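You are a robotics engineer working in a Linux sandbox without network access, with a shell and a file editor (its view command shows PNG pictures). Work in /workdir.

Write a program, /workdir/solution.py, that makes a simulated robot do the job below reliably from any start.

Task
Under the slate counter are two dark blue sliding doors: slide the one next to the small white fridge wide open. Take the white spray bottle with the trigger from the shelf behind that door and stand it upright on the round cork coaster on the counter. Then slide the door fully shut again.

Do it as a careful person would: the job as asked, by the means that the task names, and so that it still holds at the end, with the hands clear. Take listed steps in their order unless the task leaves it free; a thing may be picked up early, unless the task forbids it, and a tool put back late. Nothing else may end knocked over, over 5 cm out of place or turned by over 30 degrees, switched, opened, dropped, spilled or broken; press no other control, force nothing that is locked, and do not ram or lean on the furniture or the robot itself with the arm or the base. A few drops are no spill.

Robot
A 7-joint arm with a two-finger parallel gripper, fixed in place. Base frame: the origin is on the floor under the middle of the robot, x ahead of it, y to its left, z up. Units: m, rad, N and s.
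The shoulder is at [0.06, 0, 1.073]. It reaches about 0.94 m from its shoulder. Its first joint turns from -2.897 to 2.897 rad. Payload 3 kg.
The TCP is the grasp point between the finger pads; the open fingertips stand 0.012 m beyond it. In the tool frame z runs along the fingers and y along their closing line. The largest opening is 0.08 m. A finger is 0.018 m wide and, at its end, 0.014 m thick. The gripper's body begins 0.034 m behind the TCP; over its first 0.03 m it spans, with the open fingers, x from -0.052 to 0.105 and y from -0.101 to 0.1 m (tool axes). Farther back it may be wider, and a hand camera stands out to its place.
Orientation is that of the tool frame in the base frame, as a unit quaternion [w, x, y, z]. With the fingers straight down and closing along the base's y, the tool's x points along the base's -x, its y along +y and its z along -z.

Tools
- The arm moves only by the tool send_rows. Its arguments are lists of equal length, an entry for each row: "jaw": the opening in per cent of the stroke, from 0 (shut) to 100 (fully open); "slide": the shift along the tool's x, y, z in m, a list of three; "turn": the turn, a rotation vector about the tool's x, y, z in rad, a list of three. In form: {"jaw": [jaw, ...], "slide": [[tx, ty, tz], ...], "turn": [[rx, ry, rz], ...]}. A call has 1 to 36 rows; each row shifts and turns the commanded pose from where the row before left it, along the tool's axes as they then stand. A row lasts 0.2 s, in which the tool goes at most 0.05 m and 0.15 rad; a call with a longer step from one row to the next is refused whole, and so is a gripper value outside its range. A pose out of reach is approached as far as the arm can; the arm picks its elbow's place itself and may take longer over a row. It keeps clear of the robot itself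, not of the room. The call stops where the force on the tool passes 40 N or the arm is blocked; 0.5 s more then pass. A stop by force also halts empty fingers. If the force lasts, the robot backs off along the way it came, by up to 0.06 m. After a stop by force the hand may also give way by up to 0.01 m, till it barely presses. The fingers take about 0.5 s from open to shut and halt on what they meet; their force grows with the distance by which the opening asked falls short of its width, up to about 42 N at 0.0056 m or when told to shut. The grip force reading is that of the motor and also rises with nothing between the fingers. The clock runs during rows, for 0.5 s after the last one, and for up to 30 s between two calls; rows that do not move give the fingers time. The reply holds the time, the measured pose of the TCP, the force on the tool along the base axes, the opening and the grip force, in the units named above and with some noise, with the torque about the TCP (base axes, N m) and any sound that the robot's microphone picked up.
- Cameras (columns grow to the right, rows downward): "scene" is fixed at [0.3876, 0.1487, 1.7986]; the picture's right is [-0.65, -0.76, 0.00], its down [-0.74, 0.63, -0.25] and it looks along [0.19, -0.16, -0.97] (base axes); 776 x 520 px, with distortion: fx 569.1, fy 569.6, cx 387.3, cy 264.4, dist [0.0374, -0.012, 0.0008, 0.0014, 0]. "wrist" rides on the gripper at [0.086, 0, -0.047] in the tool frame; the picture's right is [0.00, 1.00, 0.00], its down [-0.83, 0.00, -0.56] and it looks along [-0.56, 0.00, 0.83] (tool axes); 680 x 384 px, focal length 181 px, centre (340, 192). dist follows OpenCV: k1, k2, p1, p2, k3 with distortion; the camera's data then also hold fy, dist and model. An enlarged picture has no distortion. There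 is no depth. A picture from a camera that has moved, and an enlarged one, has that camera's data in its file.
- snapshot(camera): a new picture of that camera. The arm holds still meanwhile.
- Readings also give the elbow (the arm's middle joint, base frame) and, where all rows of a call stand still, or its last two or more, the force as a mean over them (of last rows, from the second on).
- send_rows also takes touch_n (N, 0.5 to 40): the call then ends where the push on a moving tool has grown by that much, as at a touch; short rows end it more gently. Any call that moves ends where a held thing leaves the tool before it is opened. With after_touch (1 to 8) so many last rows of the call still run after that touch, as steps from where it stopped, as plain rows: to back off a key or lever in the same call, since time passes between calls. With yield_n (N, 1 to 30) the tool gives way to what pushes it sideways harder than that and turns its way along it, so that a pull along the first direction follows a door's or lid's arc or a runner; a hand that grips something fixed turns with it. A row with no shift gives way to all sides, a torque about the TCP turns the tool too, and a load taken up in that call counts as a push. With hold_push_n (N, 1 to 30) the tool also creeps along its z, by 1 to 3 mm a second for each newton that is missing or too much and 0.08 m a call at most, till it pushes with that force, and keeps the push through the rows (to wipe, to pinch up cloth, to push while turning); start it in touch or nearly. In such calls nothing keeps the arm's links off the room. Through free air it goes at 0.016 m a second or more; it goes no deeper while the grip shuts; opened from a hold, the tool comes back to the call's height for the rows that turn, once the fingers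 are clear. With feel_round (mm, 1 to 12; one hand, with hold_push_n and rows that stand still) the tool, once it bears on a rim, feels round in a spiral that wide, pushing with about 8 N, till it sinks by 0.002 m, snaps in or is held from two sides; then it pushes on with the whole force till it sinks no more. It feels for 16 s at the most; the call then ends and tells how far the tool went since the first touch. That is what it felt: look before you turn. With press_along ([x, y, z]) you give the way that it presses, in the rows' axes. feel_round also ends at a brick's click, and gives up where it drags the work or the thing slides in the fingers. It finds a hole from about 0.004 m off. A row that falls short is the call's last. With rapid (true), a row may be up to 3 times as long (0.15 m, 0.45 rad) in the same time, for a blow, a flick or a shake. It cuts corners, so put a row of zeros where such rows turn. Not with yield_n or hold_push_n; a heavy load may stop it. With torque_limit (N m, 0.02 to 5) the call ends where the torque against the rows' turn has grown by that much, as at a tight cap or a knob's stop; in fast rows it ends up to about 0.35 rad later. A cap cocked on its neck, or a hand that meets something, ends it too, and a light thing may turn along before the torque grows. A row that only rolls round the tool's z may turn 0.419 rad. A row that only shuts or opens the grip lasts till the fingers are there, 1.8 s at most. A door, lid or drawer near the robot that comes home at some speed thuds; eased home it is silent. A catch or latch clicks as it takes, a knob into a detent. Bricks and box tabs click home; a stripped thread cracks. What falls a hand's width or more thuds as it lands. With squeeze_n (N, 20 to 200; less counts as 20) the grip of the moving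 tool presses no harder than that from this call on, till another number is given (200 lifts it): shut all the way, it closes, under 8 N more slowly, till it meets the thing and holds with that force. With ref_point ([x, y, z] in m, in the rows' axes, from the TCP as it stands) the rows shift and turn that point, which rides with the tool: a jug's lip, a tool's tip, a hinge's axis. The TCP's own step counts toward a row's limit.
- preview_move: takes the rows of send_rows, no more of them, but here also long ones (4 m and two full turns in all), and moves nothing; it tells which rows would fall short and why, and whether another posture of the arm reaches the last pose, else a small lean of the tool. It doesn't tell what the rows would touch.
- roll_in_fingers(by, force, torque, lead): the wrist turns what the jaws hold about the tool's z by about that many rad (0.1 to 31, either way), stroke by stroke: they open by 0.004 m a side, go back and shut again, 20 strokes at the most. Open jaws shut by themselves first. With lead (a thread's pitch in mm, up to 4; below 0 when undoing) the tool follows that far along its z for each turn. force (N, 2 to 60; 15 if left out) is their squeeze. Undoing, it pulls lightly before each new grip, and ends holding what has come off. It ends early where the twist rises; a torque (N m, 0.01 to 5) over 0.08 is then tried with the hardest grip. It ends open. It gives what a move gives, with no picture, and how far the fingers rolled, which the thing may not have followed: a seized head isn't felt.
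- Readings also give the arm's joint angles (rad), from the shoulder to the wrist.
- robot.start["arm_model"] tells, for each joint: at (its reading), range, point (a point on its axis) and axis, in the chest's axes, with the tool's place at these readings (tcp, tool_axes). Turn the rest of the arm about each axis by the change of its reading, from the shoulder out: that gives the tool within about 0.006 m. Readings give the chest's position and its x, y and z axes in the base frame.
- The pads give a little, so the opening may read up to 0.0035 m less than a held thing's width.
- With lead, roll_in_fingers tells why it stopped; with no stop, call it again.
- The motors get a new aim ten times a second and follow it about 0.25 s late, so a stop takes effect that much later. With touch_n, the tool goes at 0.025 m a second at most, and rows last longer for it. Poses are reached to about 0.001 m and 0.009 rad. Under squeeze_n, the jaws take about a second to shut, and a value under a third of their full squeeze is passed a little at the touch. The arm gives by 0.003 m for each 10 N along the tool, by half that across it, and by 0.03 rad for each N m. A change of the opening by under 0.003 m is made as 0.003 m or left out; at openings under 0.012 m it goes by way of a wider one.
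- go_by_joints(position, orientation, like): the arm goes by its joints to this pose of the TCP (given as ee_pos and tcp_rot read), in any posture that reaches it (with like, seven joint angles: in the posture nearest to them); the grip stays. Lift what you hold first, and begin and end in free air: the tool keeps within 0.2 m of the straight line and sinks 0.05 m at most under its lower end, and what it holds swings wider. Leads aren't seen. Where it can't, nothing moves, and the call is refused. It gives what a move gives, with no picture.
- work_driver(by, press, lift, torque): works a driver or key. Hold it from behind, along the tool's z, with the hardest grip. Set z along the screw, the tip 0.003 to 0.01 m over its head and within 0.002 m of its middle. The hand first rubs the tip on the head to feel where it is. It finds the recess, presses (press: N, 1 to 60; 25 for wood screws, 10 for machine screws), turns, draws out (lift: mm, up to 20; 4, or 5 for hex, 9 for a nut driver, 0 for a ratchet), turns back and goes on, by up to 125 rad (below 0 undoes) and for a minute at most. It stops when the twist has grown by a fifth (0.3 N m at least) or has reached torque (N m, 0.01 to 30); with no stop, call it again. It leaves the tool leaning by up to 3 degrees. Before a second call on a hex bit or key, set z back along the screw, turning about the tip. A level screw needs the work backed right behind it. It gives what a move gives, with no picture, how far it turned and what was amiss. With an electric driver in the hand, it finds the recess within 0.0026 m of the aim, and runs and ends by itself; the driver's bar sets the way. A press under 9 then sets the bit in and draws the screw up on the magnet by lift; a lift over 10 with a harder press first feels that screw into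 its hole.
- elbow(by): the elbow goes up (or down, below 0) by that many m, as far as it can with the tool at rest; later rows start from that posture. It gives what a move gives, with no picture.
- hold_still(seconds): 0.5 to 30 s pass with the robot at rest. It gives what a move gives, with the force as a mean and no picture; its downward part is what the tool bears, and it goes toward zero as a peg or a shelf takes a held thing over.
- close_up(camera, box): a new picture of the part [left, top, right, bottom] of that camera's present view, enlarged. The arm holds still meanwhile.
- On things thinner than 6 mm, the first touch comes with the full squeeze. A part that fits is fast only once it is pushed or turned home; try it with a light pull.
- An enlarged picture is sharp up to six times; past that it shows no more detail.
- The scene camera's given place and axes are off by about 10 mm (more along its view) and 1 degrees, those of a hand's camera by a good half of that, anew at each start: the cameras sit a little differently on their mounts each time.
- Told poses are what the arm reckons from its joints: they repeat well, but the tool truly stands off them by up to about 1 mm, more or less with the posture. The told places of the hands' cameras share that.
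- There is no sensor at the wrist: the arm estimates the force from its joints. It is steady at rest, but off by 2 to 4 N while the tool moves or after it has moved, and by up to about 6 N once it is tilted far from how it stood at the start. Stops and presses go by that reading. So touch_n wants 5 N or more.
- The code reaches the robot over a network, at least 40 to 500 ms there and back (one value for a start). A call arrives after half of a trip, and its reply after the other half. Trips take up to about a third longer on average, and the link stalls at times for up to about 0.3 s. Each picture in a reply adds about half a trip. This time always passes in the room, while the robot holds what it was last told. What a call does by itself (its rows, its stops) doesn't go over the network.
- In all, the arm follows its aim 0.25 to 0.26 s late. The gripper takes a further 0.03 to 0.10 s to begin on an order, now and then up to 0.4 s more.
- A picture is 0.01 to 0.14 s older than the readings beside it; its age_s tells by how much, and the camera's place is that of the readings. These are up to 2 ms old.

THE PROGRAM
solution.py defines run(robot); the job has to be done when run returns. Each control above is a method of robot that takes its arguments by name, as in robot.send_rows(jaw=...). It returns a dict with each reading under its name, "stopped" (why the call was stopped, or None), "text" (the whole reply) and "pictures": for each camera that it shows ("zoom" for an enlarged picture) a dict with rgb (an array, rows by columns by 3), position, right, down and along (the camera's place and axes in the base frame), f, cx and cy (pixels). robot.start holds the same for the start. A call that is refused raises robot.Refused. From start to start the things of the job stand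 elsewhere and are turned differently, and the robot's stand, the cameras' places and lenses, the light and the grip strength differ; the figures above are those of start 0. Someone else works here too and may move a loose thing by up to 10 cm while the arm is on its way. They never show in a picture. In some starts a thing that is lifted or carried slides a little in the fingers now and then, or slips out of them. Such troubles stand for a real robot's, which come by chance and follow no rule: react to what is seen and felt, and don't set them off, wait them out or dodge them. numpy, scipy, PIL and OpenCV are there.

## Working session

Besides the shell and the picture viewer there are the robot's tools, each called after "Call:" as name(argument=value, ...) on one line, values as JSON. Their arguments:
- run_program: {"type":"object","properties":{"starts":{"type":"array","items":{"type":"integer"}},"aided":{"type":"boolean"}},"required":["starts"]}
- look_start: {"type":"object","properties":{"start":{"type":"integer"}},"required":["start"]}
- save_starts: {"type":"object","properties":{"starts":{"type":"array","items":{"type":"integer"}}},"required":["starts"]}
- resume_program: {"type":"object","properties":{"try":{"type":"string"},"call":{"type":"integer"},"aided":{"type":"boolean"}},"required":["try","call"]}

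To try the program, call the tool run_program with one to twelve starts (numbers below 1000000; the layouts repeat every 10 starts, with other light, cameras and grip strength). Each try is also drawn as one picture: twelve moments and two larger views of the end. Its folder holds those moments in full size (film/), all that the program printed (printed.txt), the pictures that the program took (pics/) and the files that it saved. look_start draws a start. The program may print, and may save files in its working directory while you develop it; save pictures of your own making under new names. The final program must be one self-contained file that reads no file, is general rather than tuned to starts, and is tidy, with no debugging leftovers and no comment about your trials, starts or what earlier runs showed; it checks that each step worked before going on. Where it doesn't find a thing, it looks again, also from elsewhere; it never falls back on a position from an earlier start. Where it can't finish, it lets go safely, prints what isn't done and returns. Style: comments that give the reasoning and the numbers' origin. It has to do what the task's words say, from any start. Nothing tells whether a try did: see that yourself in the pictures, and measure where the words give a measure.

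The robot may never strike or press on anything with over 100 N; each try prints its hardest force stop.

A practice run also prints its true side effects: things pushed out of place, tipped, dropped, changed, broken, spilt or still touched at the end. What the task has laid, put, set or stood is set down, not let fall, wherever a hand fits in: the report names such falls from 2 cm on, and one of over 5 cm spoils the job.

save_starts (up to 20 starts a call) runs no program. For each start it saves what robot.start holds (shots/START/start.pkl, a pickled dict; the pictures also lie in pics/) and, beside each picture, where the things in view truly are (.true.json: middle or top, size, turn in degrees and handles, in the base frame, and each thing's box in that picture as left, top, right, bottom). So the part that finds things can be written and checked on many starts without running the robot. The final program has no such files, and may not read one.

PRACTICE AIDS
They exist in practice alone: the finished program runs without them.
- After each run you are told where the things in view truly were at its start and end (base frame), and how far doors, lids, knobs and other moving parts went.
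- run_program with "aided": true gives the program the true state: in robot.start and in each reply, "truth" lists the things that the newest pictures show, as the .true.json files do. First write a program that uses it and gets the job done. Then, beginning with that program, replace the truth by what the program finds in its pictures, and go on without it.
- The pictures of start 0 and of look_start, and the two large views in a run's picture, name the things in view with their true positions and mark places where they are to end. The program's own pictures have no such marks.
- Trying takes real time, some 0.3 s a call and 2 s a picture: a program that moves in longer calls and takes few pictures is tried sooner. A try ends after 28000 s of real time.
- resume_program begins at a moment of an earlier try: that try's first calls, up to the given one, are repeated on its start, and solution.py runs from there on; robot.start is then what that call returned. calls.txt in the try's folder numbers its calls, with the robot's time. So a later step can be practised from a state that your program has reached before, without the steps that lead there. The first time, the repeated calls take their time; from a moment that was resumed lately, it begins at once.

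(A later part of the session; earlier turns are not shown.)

Call:
run_program(starts=[612340,58121,904472,33013,271904,8455,730266,19577,466808,95219,150973,640085])

```text
start 612340: the program ran to its end; ended at 276 s after 140 calls; force stops 0; side effects: none; picture: runs/045_start612340/film.png
truly, at the start (base frame, m): shelf cupboard sliding door middle [0.658, 0.07, 0.441], slid to 0.0 (shut 0.0, open 0.54); cork coaster middle [0.733, 0.03, 0.913], turned 102.0 degrees
truly, at the end (base frame, m): shelf cupboard sliding door middle [0.658, 0.07, 0.441], slid to 0.0 (shut 0.0, open 0.54); desengordurante bottle middle [0.734, 0.036, 1.051], turned -107.0 degrees; cork coaster middle [0.733, 0.03, 0.913], turned 102.0 degrees; small fridge door middle [0.655, -0.556, 0.451], turned to 0.0 degrees (shut 0.0, open 112.0)
truly, parts that move: shelf cupboard sliding door slides from 0 (shut) to 540 (open) mm: 0 at the start, 0 to 540 on the way, 0 at the end; small fridge door turns from 0 (shut) to 112 (open) degrees: 0 at the start, 0 to 0 on the way, 0 at the end; sink cupboard sliding door slides from 0 (shut) to 540 (open) mm: 0 at the start, 0 to 0 on the way, 0 at the end; desengordurante bottle trigger turns from 0 (shut) to 20 (open) degrees: -0 at the start, -0 to -0 on the way, -0 at the end
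Done: the bottle stands on the coaster and the door is shut.

start 58121: the program ran to its end; ended at 274 s after 153 calls; force stops 0; side effects: none; picture: runs/045_start58121/film.png
truly, at the start (base frame, m): shelf cupboard sliding door middle [0.487, 0.303, 0.441], slid to 0.0 (shut 0.0, open 0.54); cork coaster middle [0.623, 0.392, 0.913], turned 115.0 degrees; lid middle [0.495, 0.665, 1.143], turned -65.0 degrees
truly, at the end (base frame, m): shelf cupboard sliding door middle [0.487, 0.303, 0.441], slid to 0.0 (shut 0.0, open 0.54); desengordurante bottle middle [0.623, 0.402, 1.051], turned -67.0 degrees; cork coaster middle [0.623, 0.392, 0.913], turned 115.0 degrees; small fridge door middle [0.927, -0.142, 0.451], turned to 0.0 degrees (shut 0.0, open 112.0)
truly, parts that move: shelf cupboard sliding door slides from 0 (shut) to 540 (open) mm: 0 at the start, 0 to 540 on the way, 0 at the end; small fridge door turns from 0 (shut) to 112 (open) degrees: 0 at the start, 0 to 0 on the way, 0 at the end; sink cupboard sliding door slides from 0 (shut) to 540 (open) mm: 0 at the start, 0 to 0 on the way, 0 at the end; desengordurante bottle trigger turns from 0 (shut) to 20 (open) degrees: -0 at the start, -0 to -0 on the way, -0 at the end
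Done: the bottle stands on the coaster and the door is shut.

start 904472: the program ran to its end; ended at 186 s after 115 calls; force stops 0; side effects: none; picture: runs/045_start904472/film.png
truly, at the start (base frame, m): shelf cupboard sliding door middle [0.657, -0.133, 0.441], slid to 0.0 (shut 0.0, open 0.54); cork coaster middle [0.767, -0.264, 0.913], turned -152.0 degrees
truly, at the end (base frame, m): shelf cupboard sliding door middle [0.657, -0.133, 0.441], slid to -0.0 (shut 0.0, open 0.54); desengordurante bottle middle [0.77, -0.264, 1.051], turned -128.0 degrees; cork coaster middle [0.767, -0.264, 0.913], turned -152.0 degrees
truly, parts that move: shelf cupboard sliding door slides from 0 (shut) to 540 (open) mm: 0 at the start, 0 to 540 on the way, -0 at the end; small fridge door turns from 0 (shut) to 112 (open) degrees: 0 at the start, 0 to 0 on the way, 0 at the end; sink cupboard sliding door slides from 0 (shut) to 540 (open) mm: 0 at the start, 0 to 0 on the way, 0 at the end; desengordurante bottle trigger turns from 0 (shut) to 20 (open) degrees: -0 at the start, -0 to -0 on the way, -0 at the end
Done: the bottle stands on the coaster and the door is shut.

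start 33013: the program ran to its end; ended at 287 s after 168 calls; force stops 0; side effects: none; picture: runs/045_start33013/film.png
truly, at the start (base frame, m): shelf cupboard sliding door middle [0.708, -0.08, 0.441], slid to 0.0 (shut 0.0, open 0.54); cork coaster middle [0.85, -0.11, 0.913], turned -1.0 degrees
truly, at the end (base frame, m): shelf cupboard sliding door middle [0.708, -0.08, 0.441], slid to -0.0 (shut 0.0, open 0.54); desengordurante bottle middle [0.854, -0.107, 1.051], turned -74.0 degrees; cork coaster middle [0.85, -0.11, 0.913], turned -2.0 degrees; small fridge door middle [0.705, -0.706, 0.451], turned to 0.0 degrees (shut 0.0, open 112.0)
truly, parts that move: shelf cupboard sliding door slides from 0 (shut) to 540 (open) mm: 0 at the start, 0 to 540 on the way, -0 at the end; small fridge door turns from 0 (shut) to 112 (open) degrees: 0 at the start, 0 to 0 on the way, 0 at the end; sink cupboard sliding door slides from 0 (shut) to 540 (open) mm: 0 at the start, 0 to 0 on the way, 0 at the end; desengordurante bottle trigger turns from 0 (shut) to 20 (open) degrees: -0 at the start, -0 to -0 on the way, -0 at the end
Done: the bottle stands on the coaster and the door is shut.

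start 271904: the program ran to its end; ended at 211 s after 130 calls; force stops 0; side effects: none; picture: runs/045_start271904/film.png
truly, at the start (base frame, m): shelf cupboard sliding door middle [0.659, 0.07, 0.441], slid to 0.0 (shut 0.0, open 0.54); cork coaster middle [0.774, 0.034, 0.913], turned 170.0 degrees
truly, at the end (base frame, m): shelf cupboard sliding door middle [0.659, 0.07, 0.441], slid to -0.0 (shut 0.0, open 0.54); desengordurante bottle middle [0.78, 0.036, 1.051], turned -106.0 degrees; cork coaster middle [0.774, 0.034, 0.913], turned 170.0 degrees; small fridge door middle [0.655, -0.556, 0.451], turned to 0.0 degrees (shut 0.0, open 112.0)
truly, parts that move: shelf cupboard sliding door slides from 0 (shut) to 540 (open) mm: 0 at the start, 0 to 540 on the way, -0 at the end; small fridge door turns from 0 (shut) to 112 (open) degrees: 0 at the start, 0 to 0 on the way, 0 at the end; sink cupboard sliding door slides from 0 (shut) to 540 (open) mm: 0 at the start, 0 to 0 on the way, 0 at the end; desengordurante bottle trigger turns from 0 (shut) to 20 (open) degrees: -0 at the start, -0 to -0 on the way, -0 at the end
Done: the bottle stands on the coaster and the door is shut.

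start 8455: the program ran to its end; ended at 294 s after 181 calls; force stops 0; side effects: none; picture: runs/045_start8455/film.png
truly, at the start (base frame, m): shelf cupboard sliding door middle [0.708, 0.02, 0.441], slid to 0.0 (shut 0.0, open 0.54); cork coaster middle [0.777, 0.018, 0.913], turned 123.0 degrees
truly, at the end (base frame, m): shelf cupboard sliding door middle [0.708, 0.02, 0.441], slid to 0.0 (shut 0.0, open 0.54); desengordurante bottle middle [0.784, 0.014, 1.051], turned -127.0 degrees; cork coaster middle [0.777, 0.018, 0.913], turned 123.0 degrees
truly, parts that move: shelf cupboard sliding door slides from 0 (shut) to 540 (open) mm: 0 at the start, 0 to 540 on the way, 0 at the end; small fridge door turns from 0 (shut) to 112 (open) degrees: 0 at the start, 0 to 0 on the way, 0 at the end; sink cupboard sliding door slides from 0 (shut) to 540 (open) mm: 0 at the start, 0 to 0 on the way, 0 at the end; desengordurante bottle trigger turns from 0 (shut) to 20 (open) degrees: -0 at the start, -0 to -0 on the way, -0 at the end
Done: the bottle stands on the coaster and the door is shut.

start 730266: the program ran to its end; ended at 242 s after 139 calls; force stops 0; side effects: none; picture: runs/045_start730266/film.png
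truly, at the start (base frame, m): shelf cupboard sliding door middle [0.381, 0.551, 0.441], slid to 0.0 (shut 0.0, open 0.54); cork coaster middle [0.472, 0.641, 0.913], turned 113.0 degrees
truly, at the end (base frame, m): shelf cupboard sliding door middle [0.381, 0.551, 0.441], slid to 0.0 (shut 0.0, open 0.54); desengordurante bottle middle [0.476, 0.645, 1.051], turned -61.0 degrees; cork coaster middle [0.472, 0.641, 0.913], turned 113.0 degrees; small fridge door middle [0.821, 0.106, 0.451], turned to 0.0 degrees (shut 0.0, open 112.0)
truly, parts that move: shelf cupboard sliding door slides from 0 (shut) to 540 (open) mm: 0 at the start, 0 to 540 on the way, 0 at the end; small fridge door turns from 0 (shut) to 112 (open) degrees: 0 at the start, 0 to 0 on the way, 0 at the end; sink cupboard sliding door slides from 0 (shut) to 540 (open) mm: 0 at the start, 0 to 0 on the way, 0 at the end; desengordurante bottle trigger turns from 0 (shut) to 20 (open) degrees: -0 at the start, -0 to -0 on the way, -0 at the end
Done: the bottle stands on the coaster and the door is shut.

start 19577: the program ran to its end; ended at 196 s after 124 calls; force stops 0; side effects: none; picture: runs/045_start19577/film.png
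truly, at the start (base frame, m): shelf cupboard sliding door middle [0.659, 0.07, 0.441], slid to 0.0 (shut 0.0, open 0.54); cork coaster middle [0.81, 0.033, 0.913], turned 4.0 degrees
truly, at the end (base frame, m): shelf cupboard sliding door middle [0.659, 0.07, 0.441], slid to 0.0 (shut 0.0, open 0.54); desengordurante bottle middle [0.812, 0.037, 1.051], turned -115.0 degrees; cork coaster middle [0.81, 0.033, 0.913], turned 4.0 degrees; small fridge door middle [0.655, -0.556, 0.451], turned to 0.0 degrees (shut 0.0, open 112.0)
truly, parts that move: shelf cupboard sliding door slides from 0 (shut) to 540 (open) mm: 0 at the start, 0 to 540 on the way, 0 at the end; small fridge door turns from 0 (shut) to 112 (open) degrees: 0 at the start, 0 to 0 on the way, 0 at the end; sink cupboard sliding door slides from 0 (shut) to 540 (open) mm: 0 at the start, 0 to 0 on the way, 0 at the end; desengordurante bottle trigger turns from 0 (shut) to 20 (open) degrees: -0 at the start, -0 to -0 on the way, -0 at the end
Done: the bottle stands on the coaster and the door is shut.

start 466808: the program ran to its end; ended at 264 s after 157 calls; force stops 0; side effects: none; picture: runs/045_start466808/film.png
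truly, at the start (base frame, m): shelf cupboard sliding door middle [0.416, 0.444, 0.441], slid to 0.0 (shut 0.0, open 0.54); cork coaster middle [0.557, 0.539, 0.913], turned 98.0 degrees
truly, at the end (base frame, m): shelf cupboard sliding door middle [0.416, 0.444, 0.441], slid to 0.0 (shut 0.0, open 0.54); desengordurante bottle middle [0.561, 0.545, 1.051], turned -65.0 degrees; cork coaster middle [0.557, 0.539, 0.913], turned 98.0 degrees; small fridge door middle [0.856, 0.0, 0.451], turned to 0.0 degrees (shut 0.0, open 112.0)
truly, parts that move: shelf cupboard sliding door slides from 0 (shut) to 540 (open) mm: 0 at the start, 0 to 540 on the way, 0 at the end; small fridge door turns from 0 (shut) to 112 (open) degrees: 0 at the start, 0 to 0 on the way, 0 at the end; sink cupboard sliding door slides from 0 (shut) to 540 (open) mm: 0 at the start, 0 to 0 on the way, 0 at the end; desengordurante bottle trigger turns from 0 (shut) to 20 (open) degrees: -0 at the start, -0 to -0 on the way, -0 at the end
Done: the bottle stands on the coaster and the door is shut.

start 95219: the program ran to its end; ended at 222 s after 147 calls; force stops 0; side effects: none; picture: runs/045_start95219/film.png
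truly, at the start (base frame, m): shelf cupboard sliding door middle [0.658, 0.02, 0.441], slid to 0.0 (shut 0.0, open 0.54); cork coaster middle [0.829, -0.01, 0.913], turned -53.0 degrees
truly, at the end (base frame, m): shelf cupboard sliding door middle [0.658, 0.02, 0.441], slid to 0.0 (shut 0.0, open 0.54); desengordurante bottle middle [0.837, -0.004, 1.051], turned -92.0 degrees; cork coaster middle [0.829, -0.01, 0.913], turned -53.0 degrees
truly, parts that move: shelf cupboard sliding door slides from 0 (shut) to 540 (open) mm: 0 at the start, 0 to 540 on the way, 0 at the end; small fridge door turns from 0 (shut) to 112 (open) degrees: 0 at the start, 0 to 0 on the way, 0 at the end; sink cupboard sliding door slides from 0 (shut) to 540 (open) mm: 0 at the start, 0 to 0 on the way, 0 at the end; desengordurante bottle trigger turns from 0 (shut) to 20 (open) degrees: -0 at the start, -0 to -0 on the way, -0 at the end
Done: the bottle stands on the coaster and the door is shut.

start 150973: the program ran to its end; ended at 289 s after 171 calls; force stops 0; side effects: none; picture: runs/045_start150973/film.png
truly, at the start (base frame, m): shelf cupboard sliding door middle [0.708, -0.08, 0.441], slid to 0.0 (shut 0.0, open 0.54); cork coaster middle [0.85, -0.11, 0.913], turned -1.0 degrees
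truly, at the end (base frame, m): shelf cupboard sliding door middle [0.708, -0.08, 0.441], slid to -0.0 (shut 0.0, open 0.54); desengordurante bottle middle [0.856, -0.11, 1.051], turned -71.0 degrees; cork coaster middle [0.85, -0.11, 0.913], turned -1.0 degrees; small fridge door middle [0.705, -0.706, 0.451], turned to 0.0 degrees (shut 0.0, open 112.0)
truly, parts that move: shelf cupboard sliding door slides from 0 (shut) to 540 (open) mm: 0 at the start, 0 to 540 on the way, -0 at the end; small fridge door turns from 0 (shut) to 112 (open) degrees: 0 at the start, 0 to 0 on the way, 0 at the end; sink cupboard sliding door slides from 0 (shut) to 540 (open) mm: 0 at the start, 0 to 0 on the way, 0 at the end; desengordurante bottle trigger turns from 0 (shut) to 20 (open) degrees: -0 at the start, -0 to -0 on the way, -0 at the end
Done: the bottle stands on the coaster and the door is shut.

start 640085: the program ran to its end; ended at 262 s after 166 calls; force stops 0; side effects: none; picture: runs/045_start640085/film.png
truly, at the start (base frame, m): shelf cupboard sliding door middle [0.708, 0.02, 0.441], slid to 0.0 (shut 0.0, open 0.54); cork coaster middle [0.777, 0.018, 0.913], turned 123.0 degrees
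truly, at the end (base frame, m): shelf cupboard sliding door middle [0.708, 0.02, 0.441], slid to 0.0 (shut 0.0, open 0.54); desengordurante bottle middle [0.789, 0.015, 1.051], turned -144.0 degrees; cork coaster middle [0.777, 0.018, 0.913], turned 123.0 degrees
truly, parts that move: shelf cupboard sliding door slides from 0 (shut) to 540 (open) mm: 0 at the start, 0 to 540 on the way, 0 at the end; small fridge door turns from 0 (shut) to 112 (open) degrees: 0 at the start, 0 to 0 on the way, 0 at the end; sink cupboard sliding door slides from 0 (shut) to 540 (open) mm: 0 at the start, 0 to 0 on the way, 0 at the end; desengordurante bottle trigger turns from 0 (shut) to 20 (open) degrees: -0 at the start, -0 to -0 on the way, -0 at the end
Done: the bottle stands on the coaster and the door is shut.
```

View /workdir/runs/045_start640085/film.png

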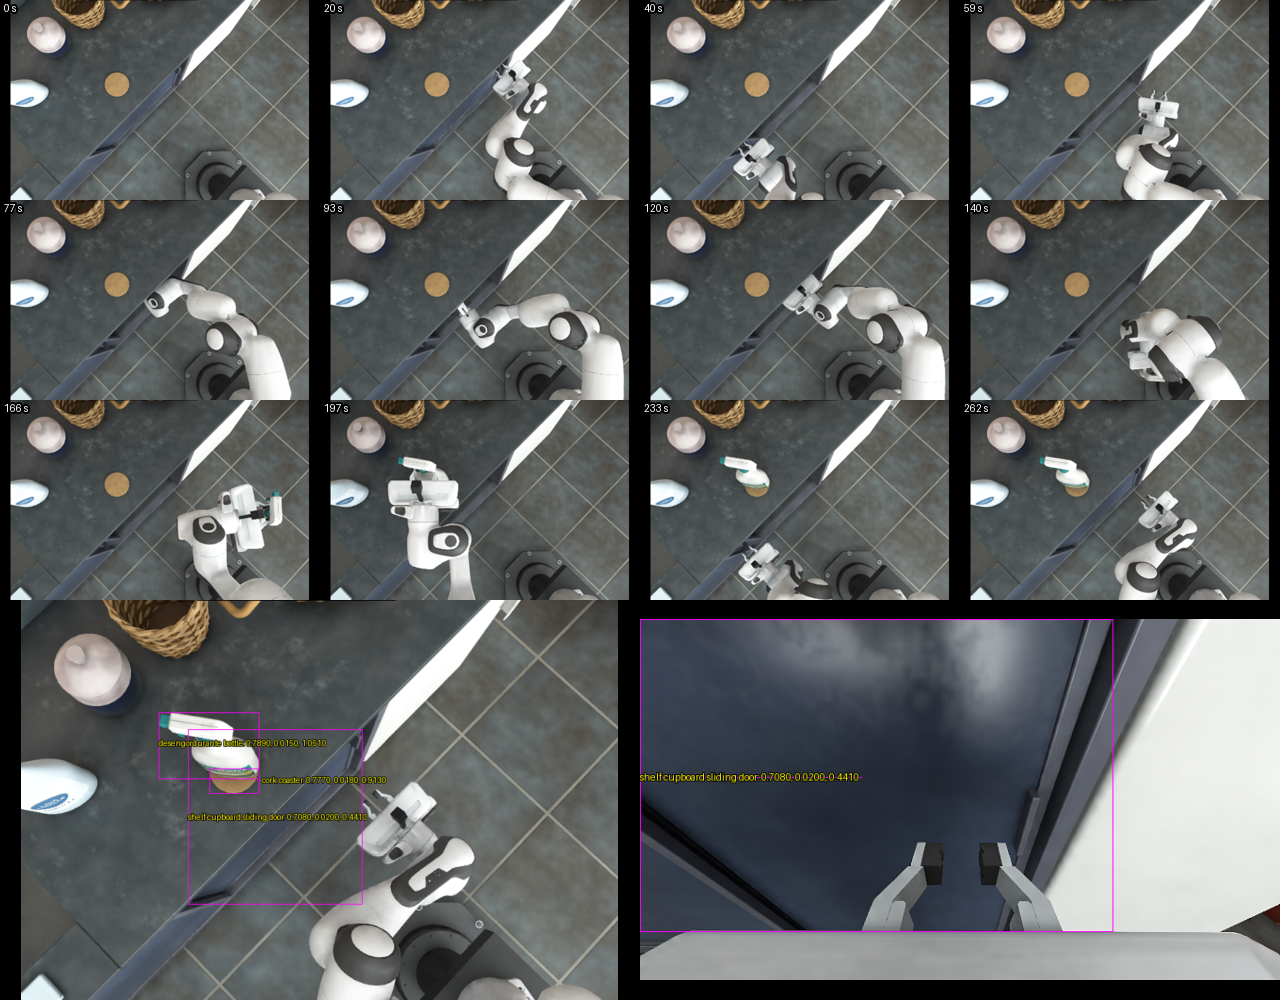

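```bash
cd /workdir; ls runs/045_start640085; for d in runs/045_*; do echo "$d: $(cat $d/printed.txt | tr '\n' '|')"; done; head -20 runs/045_start640085/calls.txt; grep -il thud runs/045_*/* 2>/dev/null | head
```

```text
calls.txt
film
film.png
pics
printed.txt
solution.py
runs/045_start150973: Done: the bottle stands on the coaster and the door is shut.|
runs/045_start19577: Done: the bottle stands on the coaster and the door is shut.|
runs/045_start271904: Done: the bottle stands on the coaster and the door is shut.|
runs/045_start33013: Done: the bottle stands on the coaster and the door is shut.|
runs/045_start466808: Done: the bottle stands on the coaster and the door is shut.|
runs/045_start58121: Done: the bottle stands on the coaster and the door is shut.|
runs/045_start612340: Done: the bottle stands on the coaster and the door is shut.|
runs/045_start640085: Done: the bottle stands on the coaster and the door is shut.|
runs/045_start730266: Done: the bottle stands on the coaster and the door is shut.|
runs/045_start8455: Done: the bottle stands on the coaster and the door is shut.|
runs/045_start904472: Done: the bottle stands on the coaster and the door is shut.|
runs/045_start95219: Done: the bottle stands on the coaster and the door is shut.|
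1 2.9 s go_by_joints
2 4.6 s go_by_joints
3 6.2 s go_by_joints
4 7.5 s go_by_joints
5 7.6 s close_up
6 8.3 s snapshot
7 10.9 s send_rows
8 14.0 s go_by_joints
9 14.0 s snapshot
10 16.9 s send_rows
11 17.0 s snapshot
12 18.5 s send_rows
13 20.4 s send_rows
14 22.1 s send_rows
15 23.7 s send_rows
16 25.2 s send_rows
17 26.8 s send_rows
18 28.4 s send_rows
19 30.0 s send_rows
20 31.6 s send_rows
```

Call:
run_program(starts=[824510,47731,309862,561203,72964,918345,206716,685427,39108,447359,773121,128885])

```text
start 824510: the program ran to its end; ended at 198 s after 131 calls; force stops 0; side effects: none; picture: runs/046_start824510/film.png
truly, at the start (base frame, m): shelf cupboard sliding door middle [0.658, 0.07, 0.441], slid to 0.0 (shut 0.0, open 0.54); cork coaster middle [0.733, 0.03, 0.913], turned 102.0 degrees
truly, at the end (base frame, m): shelf cupboard sliding door middle [0.658, 0.07, 0.441], slid to -0.0 (shut 0.0, open 0.54); desengordurante bottle middle [0.736, 0.031, 1.051], turned -110.0 degrees; cork coaster middle [0.733, 0.03, 0.913], turned 102.0 degrees; small fridge door middle [0.655, -0.556, 0.451], turned to 0.0 degrees (shut 0.0, open 112.0)
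truly, parts that move: shelf cupboard sliding door slides from 0 (shut) to 540 (open) mm: 0 at the start, 0 to 540 on the way, -0 at the end; small fridge door turns from 0 (shut) to 112 (open) degrees: 0 at the start, 0 to 0 on the way, 0 at the end; sink cupboard sliding door slides from 0 (shut) to 540 (open) mm: 0 at the start, 0 to 0 on the way, 0 at the end; desengordurante bottle trigger turns from 0 (shut) to 20 (open) degrees: -0 at the start, -0 to -0 on the way, -0 at the end
Done: the bottle stands on the coaster and the door is shut.

start 47731: the program ran to its end; ended at 236 s after 146 calls; force stops 0; side effects: none; picture: runs/046_start47731/film.png
truly, at the start (base frame, m): shelf cupboard sliding door middle [0.487, 0.303, 0.441], slid to 0.0 (shut 0.0, open 0.54); cork coaster middle [0.623, 0.393, 0.913], turned 115.0 degrees
truly, at the end (base frame, m): shelf cupboard sliding door middle [0.487, 0.303, 0.441], slid to 0.0 (shut 0.0, open 0.54); desengordurante bottle middle [0.624, 0.395, 1.051], turned -65.0 degrees; cork coaster middle [0.623, 0.393, 0.913], turned 115.0 degrees; small fridge door middle [0.927, -0.142, 0.451], turned to 0.0 degrees (shut 0.0, open 112.0)
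truly, parts that move: shelf cupboard sliding door slides from 0 (shut) to 540 (open) mm: 0 at the start, 0 to 540 on the way, 0 at the end; small fridge door turns from 0 (shut) to 112 (open) degrees: 0 at the start, 0 to 0 on the way, 0 at the end; sink cupboard sliding door slides from 0 (shut) to 540 (open) mm: 0 at the start, 0 to 0 on the way, 0 at the end; desengordurante bottle trigger turns from 0 (shut) to 20 (open) degrees: -0 at the start, -0 to -0 on the way, -0 at the end
Done: the bottle stands on the coaster and the door is shut.

start 309862: the program ran to its end; ended at 172 s after 115 calls; force stops 0; side effects: none; picture: runs/046_start309862/film.png
truly, at the start (base frame, m): shelf cupboard sliding door middle [0.657, -0.133, 0.441], slid to 0.0 (shut 0.0, open 0.54); cork coaster middle [0.767, -0.264, 0.913], turned -152.0 degrees
truly, at the end (base frame, m): shelf cupboard sliding door middle [0.657, -0.133, 0.441], slid to 0.0 (shut 0.0, open 0.54); desengordurante bottle middle [0.775, -0.266, 1.051], turned -131.0 degrees; cork coaster middle [0.766, -0.264, 0.913], turned -152.0 degrees
truly, parts that move: shelf cupboard sliding door slides from 0 (shut) to 540 (open) mm: 0 at the start, 0 to 540 on the way, 0 at the end; small fridge door turns from 0 (shut) to 112 (open) degrees: 0 at the start, 0 to 0 on the way, 0 at the end; sink cupboard sliding door slides from 0 (shut) to 540 (open) mm: 0 at the start, 0 to 0 on the way, 0 at the end; desengordurante bottle trigger turns from 0 (shut) to 20 (open) degrees: -0 at the start, -0 to -0 on the way, -0 at the end
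Done: the bottle stands on the coaster and the door is shut.

start 561203: the program ran to its end; ended at 290 s after 172 calls; force stops 0; side effects: none; picture: runs/046_start561203/film.png
truly, at the start (base frame, m): shelf cupboard sliding door middle [0.708, -0.08, 0.441], slid to 0.0 (shut 0.0, open 0.54); cork coaster middle [0.85, -0.11, 0.913], turned -2.0 degrees
truly, at the end (base frame, m): shelf cupboard sliding door middle [0.708, -0.08, 0.441], slid to -0.0 (shut 0.0, open 0.54); desengordurante bottle middle [0.857, -0.1, 1.051], turned -68.0 degrees; cork coaster middle [0.85, -0.11, 0.913], turned -2.0 degrees; small fridge door middle [0.705, -0.706, 0.451], turned to 0.0 degrees (shut 0.0, open 112.0)
truly, parts that move: shelf cupboard sliding door slides from 0 (shut) to 540 (open) mm: 0 at the start, 0 to 540 on the way, -0 at the end; small fridge door turns from 0 (shut) to 112 (open) degrees: 0 at the start, 0 to 0 on the way, 0 at the end; sink cupboard sliding door slides from 0 (shut) to 540 (open) mm: 0 at the start, 0 to 0 on the way, 0 at the end; desengordurante bottle trigger turns from 0 (shut) to 20 (open) degrees: -0 at the start, -0 to -0 on the way, -0 at the end
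Done: the bottle stands on the coaster and the door is shut.

start 72964: the program ran to its end; ended at 240 s after 137 calls; force stops 0; side effects: none; picture: runs/046_start72964/film.png
truly, at the start (base frame, m): shelf cupboard sliding door middle [0.658, 0.07, 0.441], slid to 0.0 (shut 0.0, open 0.54); cork coaster middle [0.774, 0.034, 0.913], turned 170.0 degrees
truly, at the end (base frame, m): shelf cupboard sliding door middle [0.658, 0.07, 0.441], slid to -0.0 (shut 0.0, open 0.54); desengordurante bottle middle [0.782, 0.04, 1.051], turned -107.0 degrees; cork coaster middle [0.774, 0.034, 0.913], turned 170.0 degrees; small fridge door middle [0.655, -0.556, 0.451], turned to 0.0 degrees (shut 0.0, open 112.0)
truly, parts that move: shelf cupboard sliding door slides from 0 (shut) to 540 (open) mm: 0 at the start, 0 to 540 on the way, -0 at the end; small fridge door turns from 0 (shut) to 112 (open) degrees: 0 at the start, 0 to 0 on the way, 0 at the end; sink cupboard sliding door slides from 0 (shut) to 540 (open) mm: 0 at the start, 0 to 0 on the way, 0 at the end; desengordurante bottle trigger turns from 0 (shut) to 20 (open) degrees: -0 at the start, -0 to -0 on the way, -0 at the end
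Done: the bottle stands on the coaster and the door is shut.

start 918345: the program ran to its end; ended at 261 s after 161 calls; force stops 0; side effects: none; picture: runs/046_start918345/film.png
truly, at the start (base frame, m): shelf cupboard sliding door middle [0.708, 0.02, 0.441], slid to 0.0 (shut 0.0, open 0.54); cork coaster middle [0.777, 0.018, 0.913], turned 123.0 degrees
truly, at the end (base frame, m): shelf cupboard sliding door middle [0.708, 0.02, 0.441], slid to -0.0 (shut 0.0, open 0.54); desengordurante bottle middle [0.787, 0.017, 1.051], turned -142.0 degrees; cork coaster middle [0.777, 0.018, 0.913], turned 123.0 degrees
truly, parts that move: shelf cupboard sliding door slides from 0 (shut) to 540 (open) mm: 0 at the start, 0 to 540 on the way, -0 at the end; small fridge door turns from 0 (shut) to 112 (open) degrees: 0 at the start, 0 to 0 on the way, 0 at the end; sink cupboard sliding door slides from 0 (shut) to 540 (open) mm: 0 at the start, 0 to 0 on the way, 0 at the end; desengordurante bottle trigger turns from 0 (shut) to 20 (open) degrees: -0 at the start, -0 to -0 on the way, -0 at the end
Done: the bottle stands on the coaster and the door is shut.

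start 206716: the program ran to its end; ended at 273 s after 145 calls; force stops 0; side effects: none; picture: runs/046_start206716/film.png
truly, at the start (base frame, m): shelf cupboard sliding door middle [0.381, 0.551, 0.441], slid to 0.0 (shut 0.0, open 0.54); cork coaster middle [0.472, 0.641, 0.913], turned 113.0 degrees
truly, at the end (base frame, m): shelf cupboard sliding door middle [0.381, 0.551, 0.441], slid to 0.0 (shut 0.0, open 0.54); desengordurante bottle middle [0.475, 0.642, 1.051], turned -72.0 degrees; cork coaster middle [0.472, 0.641, 0.913], turned 113.0 degrees; small fridge door middle [0.821, 0.106, 0.451], turned to 0.0 degrees (shut 0.0, open 112.0)
truly, parts that move: shelf cupboard sliding door slides from 0 (shut) to 540 (open) mm: 0 at the start, 0 to 540 on the way, 0 at the end; small fridge door turns from 0 (shut) to 112 (open) degrees: 0 at the start, 0 to 0 on the way, 0 at the end; sink cupboard sliding door slides from 0 (shut) to 540 (open) mm: 0 at the start, 0 to 0 on the way, 0 at the end; desengordurante bottle trigger turns from 0 (shut) to 20 (open) degrees: -0 at the start, -0 to -0 on the way, -0 at the end
Done: the bottle stands on the coaster and the door is shut.

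start 685427: the program ran to its end; ended at 216 s after 124 calls; force stops 0; side effects: none; picture: runs/046_start685427/film.png
truly, at the start (base frame, m): shelf cupboard sliding door middle [0.658, 0.07, 0.441], slid to 0.0 (shut 0.0, open 0.54); cork coaster middle [0.81, 0.033, 0.913], turned 4.0 degrees
truly, at the end (base frame, m): shelf cupboard sliding door middle [0.658, 0.07, 0.441], slid to 0.0 (shut 0.0, open 0.54); desengordurante bottle middle [0.819, 0.039, 1.051], turned -94.0 degrees; cork coaster middle [0.81, 0.033, 0.913], turned 4.0 degrees; small fridge door middle [0.655, -0.556, 0.451], turned to 0.0 degrees (shut 0.0, open 112.0)
truly, parts that move: shelf cupboard sliding door slides from 0 (shut) to 540 (open) mm: 0 at the start, 0 to 540 on the way, 0 at the end; small fridge door turns from 0 (shut) to 112 (open) degrees: 0 at the start, 0 to 0 on the way, 0 at the end; sink cupboard sliding door slides from 0 (shut) to 540 (open) mm: 0 at the start, 0 to 0 on the way, 0 at the end; desengordurante bottle trigger turns from 0 (shut) to 20 (open) degrees: -0 at the start, -0 to -0 on the way, -0 at the end
Done: the bottle stands on the coaster and the door is shut.

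start 39108: the program ran to its end; ended at 275 s after 156 calls; force stops 0; side effects: none; picture: runs/046_start39108/film.png
truly, at the start (base frame, m): shelf cupboard sliding door middle [0.416, 0.444, 0.441], slid to 0.0 (shut 0.0, open 0.54); cork coaster middle [0.557, 0.539, 0.913], turned 98.0 degrees; lid middle [0.424, 0.806, 1.143], turned -65.0 degrees
truly, at the end (base frame, m): shelf cupboard sliding door middle [0.416, 0.444, 0.441], slid to 0.0 (shut 0.0, open 0.54); desengordurante bottle middle [0.562, 0.543, 1.051], turned -80.0 degrees; cork coaster middle [0.557, 0.539, 0.913], turned 98.0 degrees; small fridge door middle [0.856, 0.0, 0.451], turned to 0.0 degrees (shut 0.0, open 112.0)
truly, parts that move: shelf cupboard sliding door slides from 0 (shut) to 540 (open) mm: 0 at the start, 0 to 540 on the way, 0 at the end; small fridge door turns from 0 (shut) to 112 (open) degrees: 0 at the start, 0 to 0 on the way, 0 at the end; sink cupboard sliding door slides from 0 (shut) to 540 (open) mm: 0 at the start, 0 to 0 on the way, 0 at the end; desengordurante bottle trigger turns from 0 (shut) to 20 (open) degrees: -0 at the start, -0 to -0 on the way, -0 at the end
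Done: the bottle stands on the coaster and the door is shut.

start 447359: the program ran to its end; ended at 219 s after 142 calls; force stops 0; side effects: none; picture: runs/046_start447359/film.png
truly, at the start (base frame, m): shelf cupboard sliding door middle [0.658, 0.02, 0.441], slid to 0.0 (shut 0.0, open 0.54); cork coaster middle [0.829, -0.01, 0.913], turned -53.0 degrees
truly, at the end (base frame, m): shelf cupboard sliding door middle [0.658, 0.02, 0.441], slid to 0.0 (shut 0.0, open 0.54); desengordurante bottle middle [0.833, -0.001, 1.051], turned -93.0 degrees; cork coaster middle [0.829, -0.01, 0.913], turned -53.0 degrees
truly, parts that move: shelf cupboard sliding door slides from 0 (shut) to 540 (open) mm: 0 at the start, 0 to 540 on the way, 0 at the end; small fridge door turns from 0 (shut) to 112 (open) degrees: 0 at the start, 0 to 0 on the way, 0 at the end; sink cupboard sliding door slides from 0 (shut) to 540 (open) mm: 0 at the start, 0 to 0 on the way, 0 at the end; desengordurante bottle trigger turns from 0 (shut) to 20 (open) degrees: -0 at the start, -0 to -0 on the way, -0 at the end
Done: the bottle stands on the coaster and the door is shut.

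start 773121: the program ran to its end; ended at 288 s after 175 calls; force stops 0; side effects: none; picture: runs/046_start773121/film.png
truly, at the start (base frame, m): shelf cupboard sliding door middle [0.487, 0.303, 0.441], slid to 0.0 (shut 0.0, open 0.54); cork coaster middle [0.623, 0.392, 0.913], turned 115.0 degrees; lid middle [0.495, 0.665, 1.143], turned -65.0 degrees; dish soap bottle middle [0.495, 0.665, 1.029], turned -65.0 degrees
truly, at the end (base frame, m): shelf cupboard sliding door middle [0.487, 0.303, 0.441], slid to -0.0 (shut 0.0, open 0.54); desengordurante bottle middle [0.629, 0.397, 1.051], turned -78.0 degrees; cork coaster middle [0.623, 0.392, 0.913], turned 115.0 degrees; small fridge door middle [0.927, -0.142, 0.451], turned to 0.0 degrees (shut 0.0, open 112.0)
truly, parts that move: shelf cupboard sliding door slides from 0 (shut) to 540 (open) mm: 0 at the start, 0 to 540 on the way, -0 at the end; small fridge door turns from 0 (shut) to 112 (open) degrees: 0 at the start, 0 to 0 on the way, 0 at the end; sink cupboard sliding door slides from 0 (shut) to 540 (open) mm: 0 at the start, 0 to 0 on the way, 0 at the end; desengordurante bottle trigger turns from 0 (shut) to 20 (open) degrees: -0 at the start, -0 to -0 on the way, -0 at the end
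Done: the bottle stands on the coaster and the door is shut.

start 128885: the program ran to its end; ended at 303 s after 179 calls; force stops 0; side effects: none; picture: runs/046_start128885/film.png
truly, at the start (base frame, m): shelf cupboard sliding door middle [0.708, 0.02, 0.441], slid to 0.0 (shut 0.0, open 0.54); cork coaster middle [0.777, 0.018, 0.913], turned 123.0 degrees
truly, at the end (base frame, m): shelf cupboard sliding door middle [0.708, 0.02, 0.441], slid to 0.0 (shut 0.0, open 0.54); desengordurante bottle middle [0.784, 0.019, 1.051], turned -141.0 degrees; cork coaster middle [0.777, 0.018, 0.913], turned 123.0 degrees
truly, parts that move: shelf cupboard sliding door slides from 0 (shut) to 540 (open) mm: 0 at the start, 0 to 540 on the way, 0 at the end; small fridge door turns from 0 (shut) to 112 (open) degrees: 0 at the start, 0 to 0 on the way, 0 at the end; sink cupboard sliding door slides from 0 (shut) to 540 (open) mm: 0 at the start, 0 to 0 on the way, 0 at the end; desengordurante bottle trigger turns from 0 (shut) to 20 (open) degrees: -0 at the start, -0 to -0 on the way, -0 at the end
Done: the bottle stands on the coaster and the door is shut.
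```

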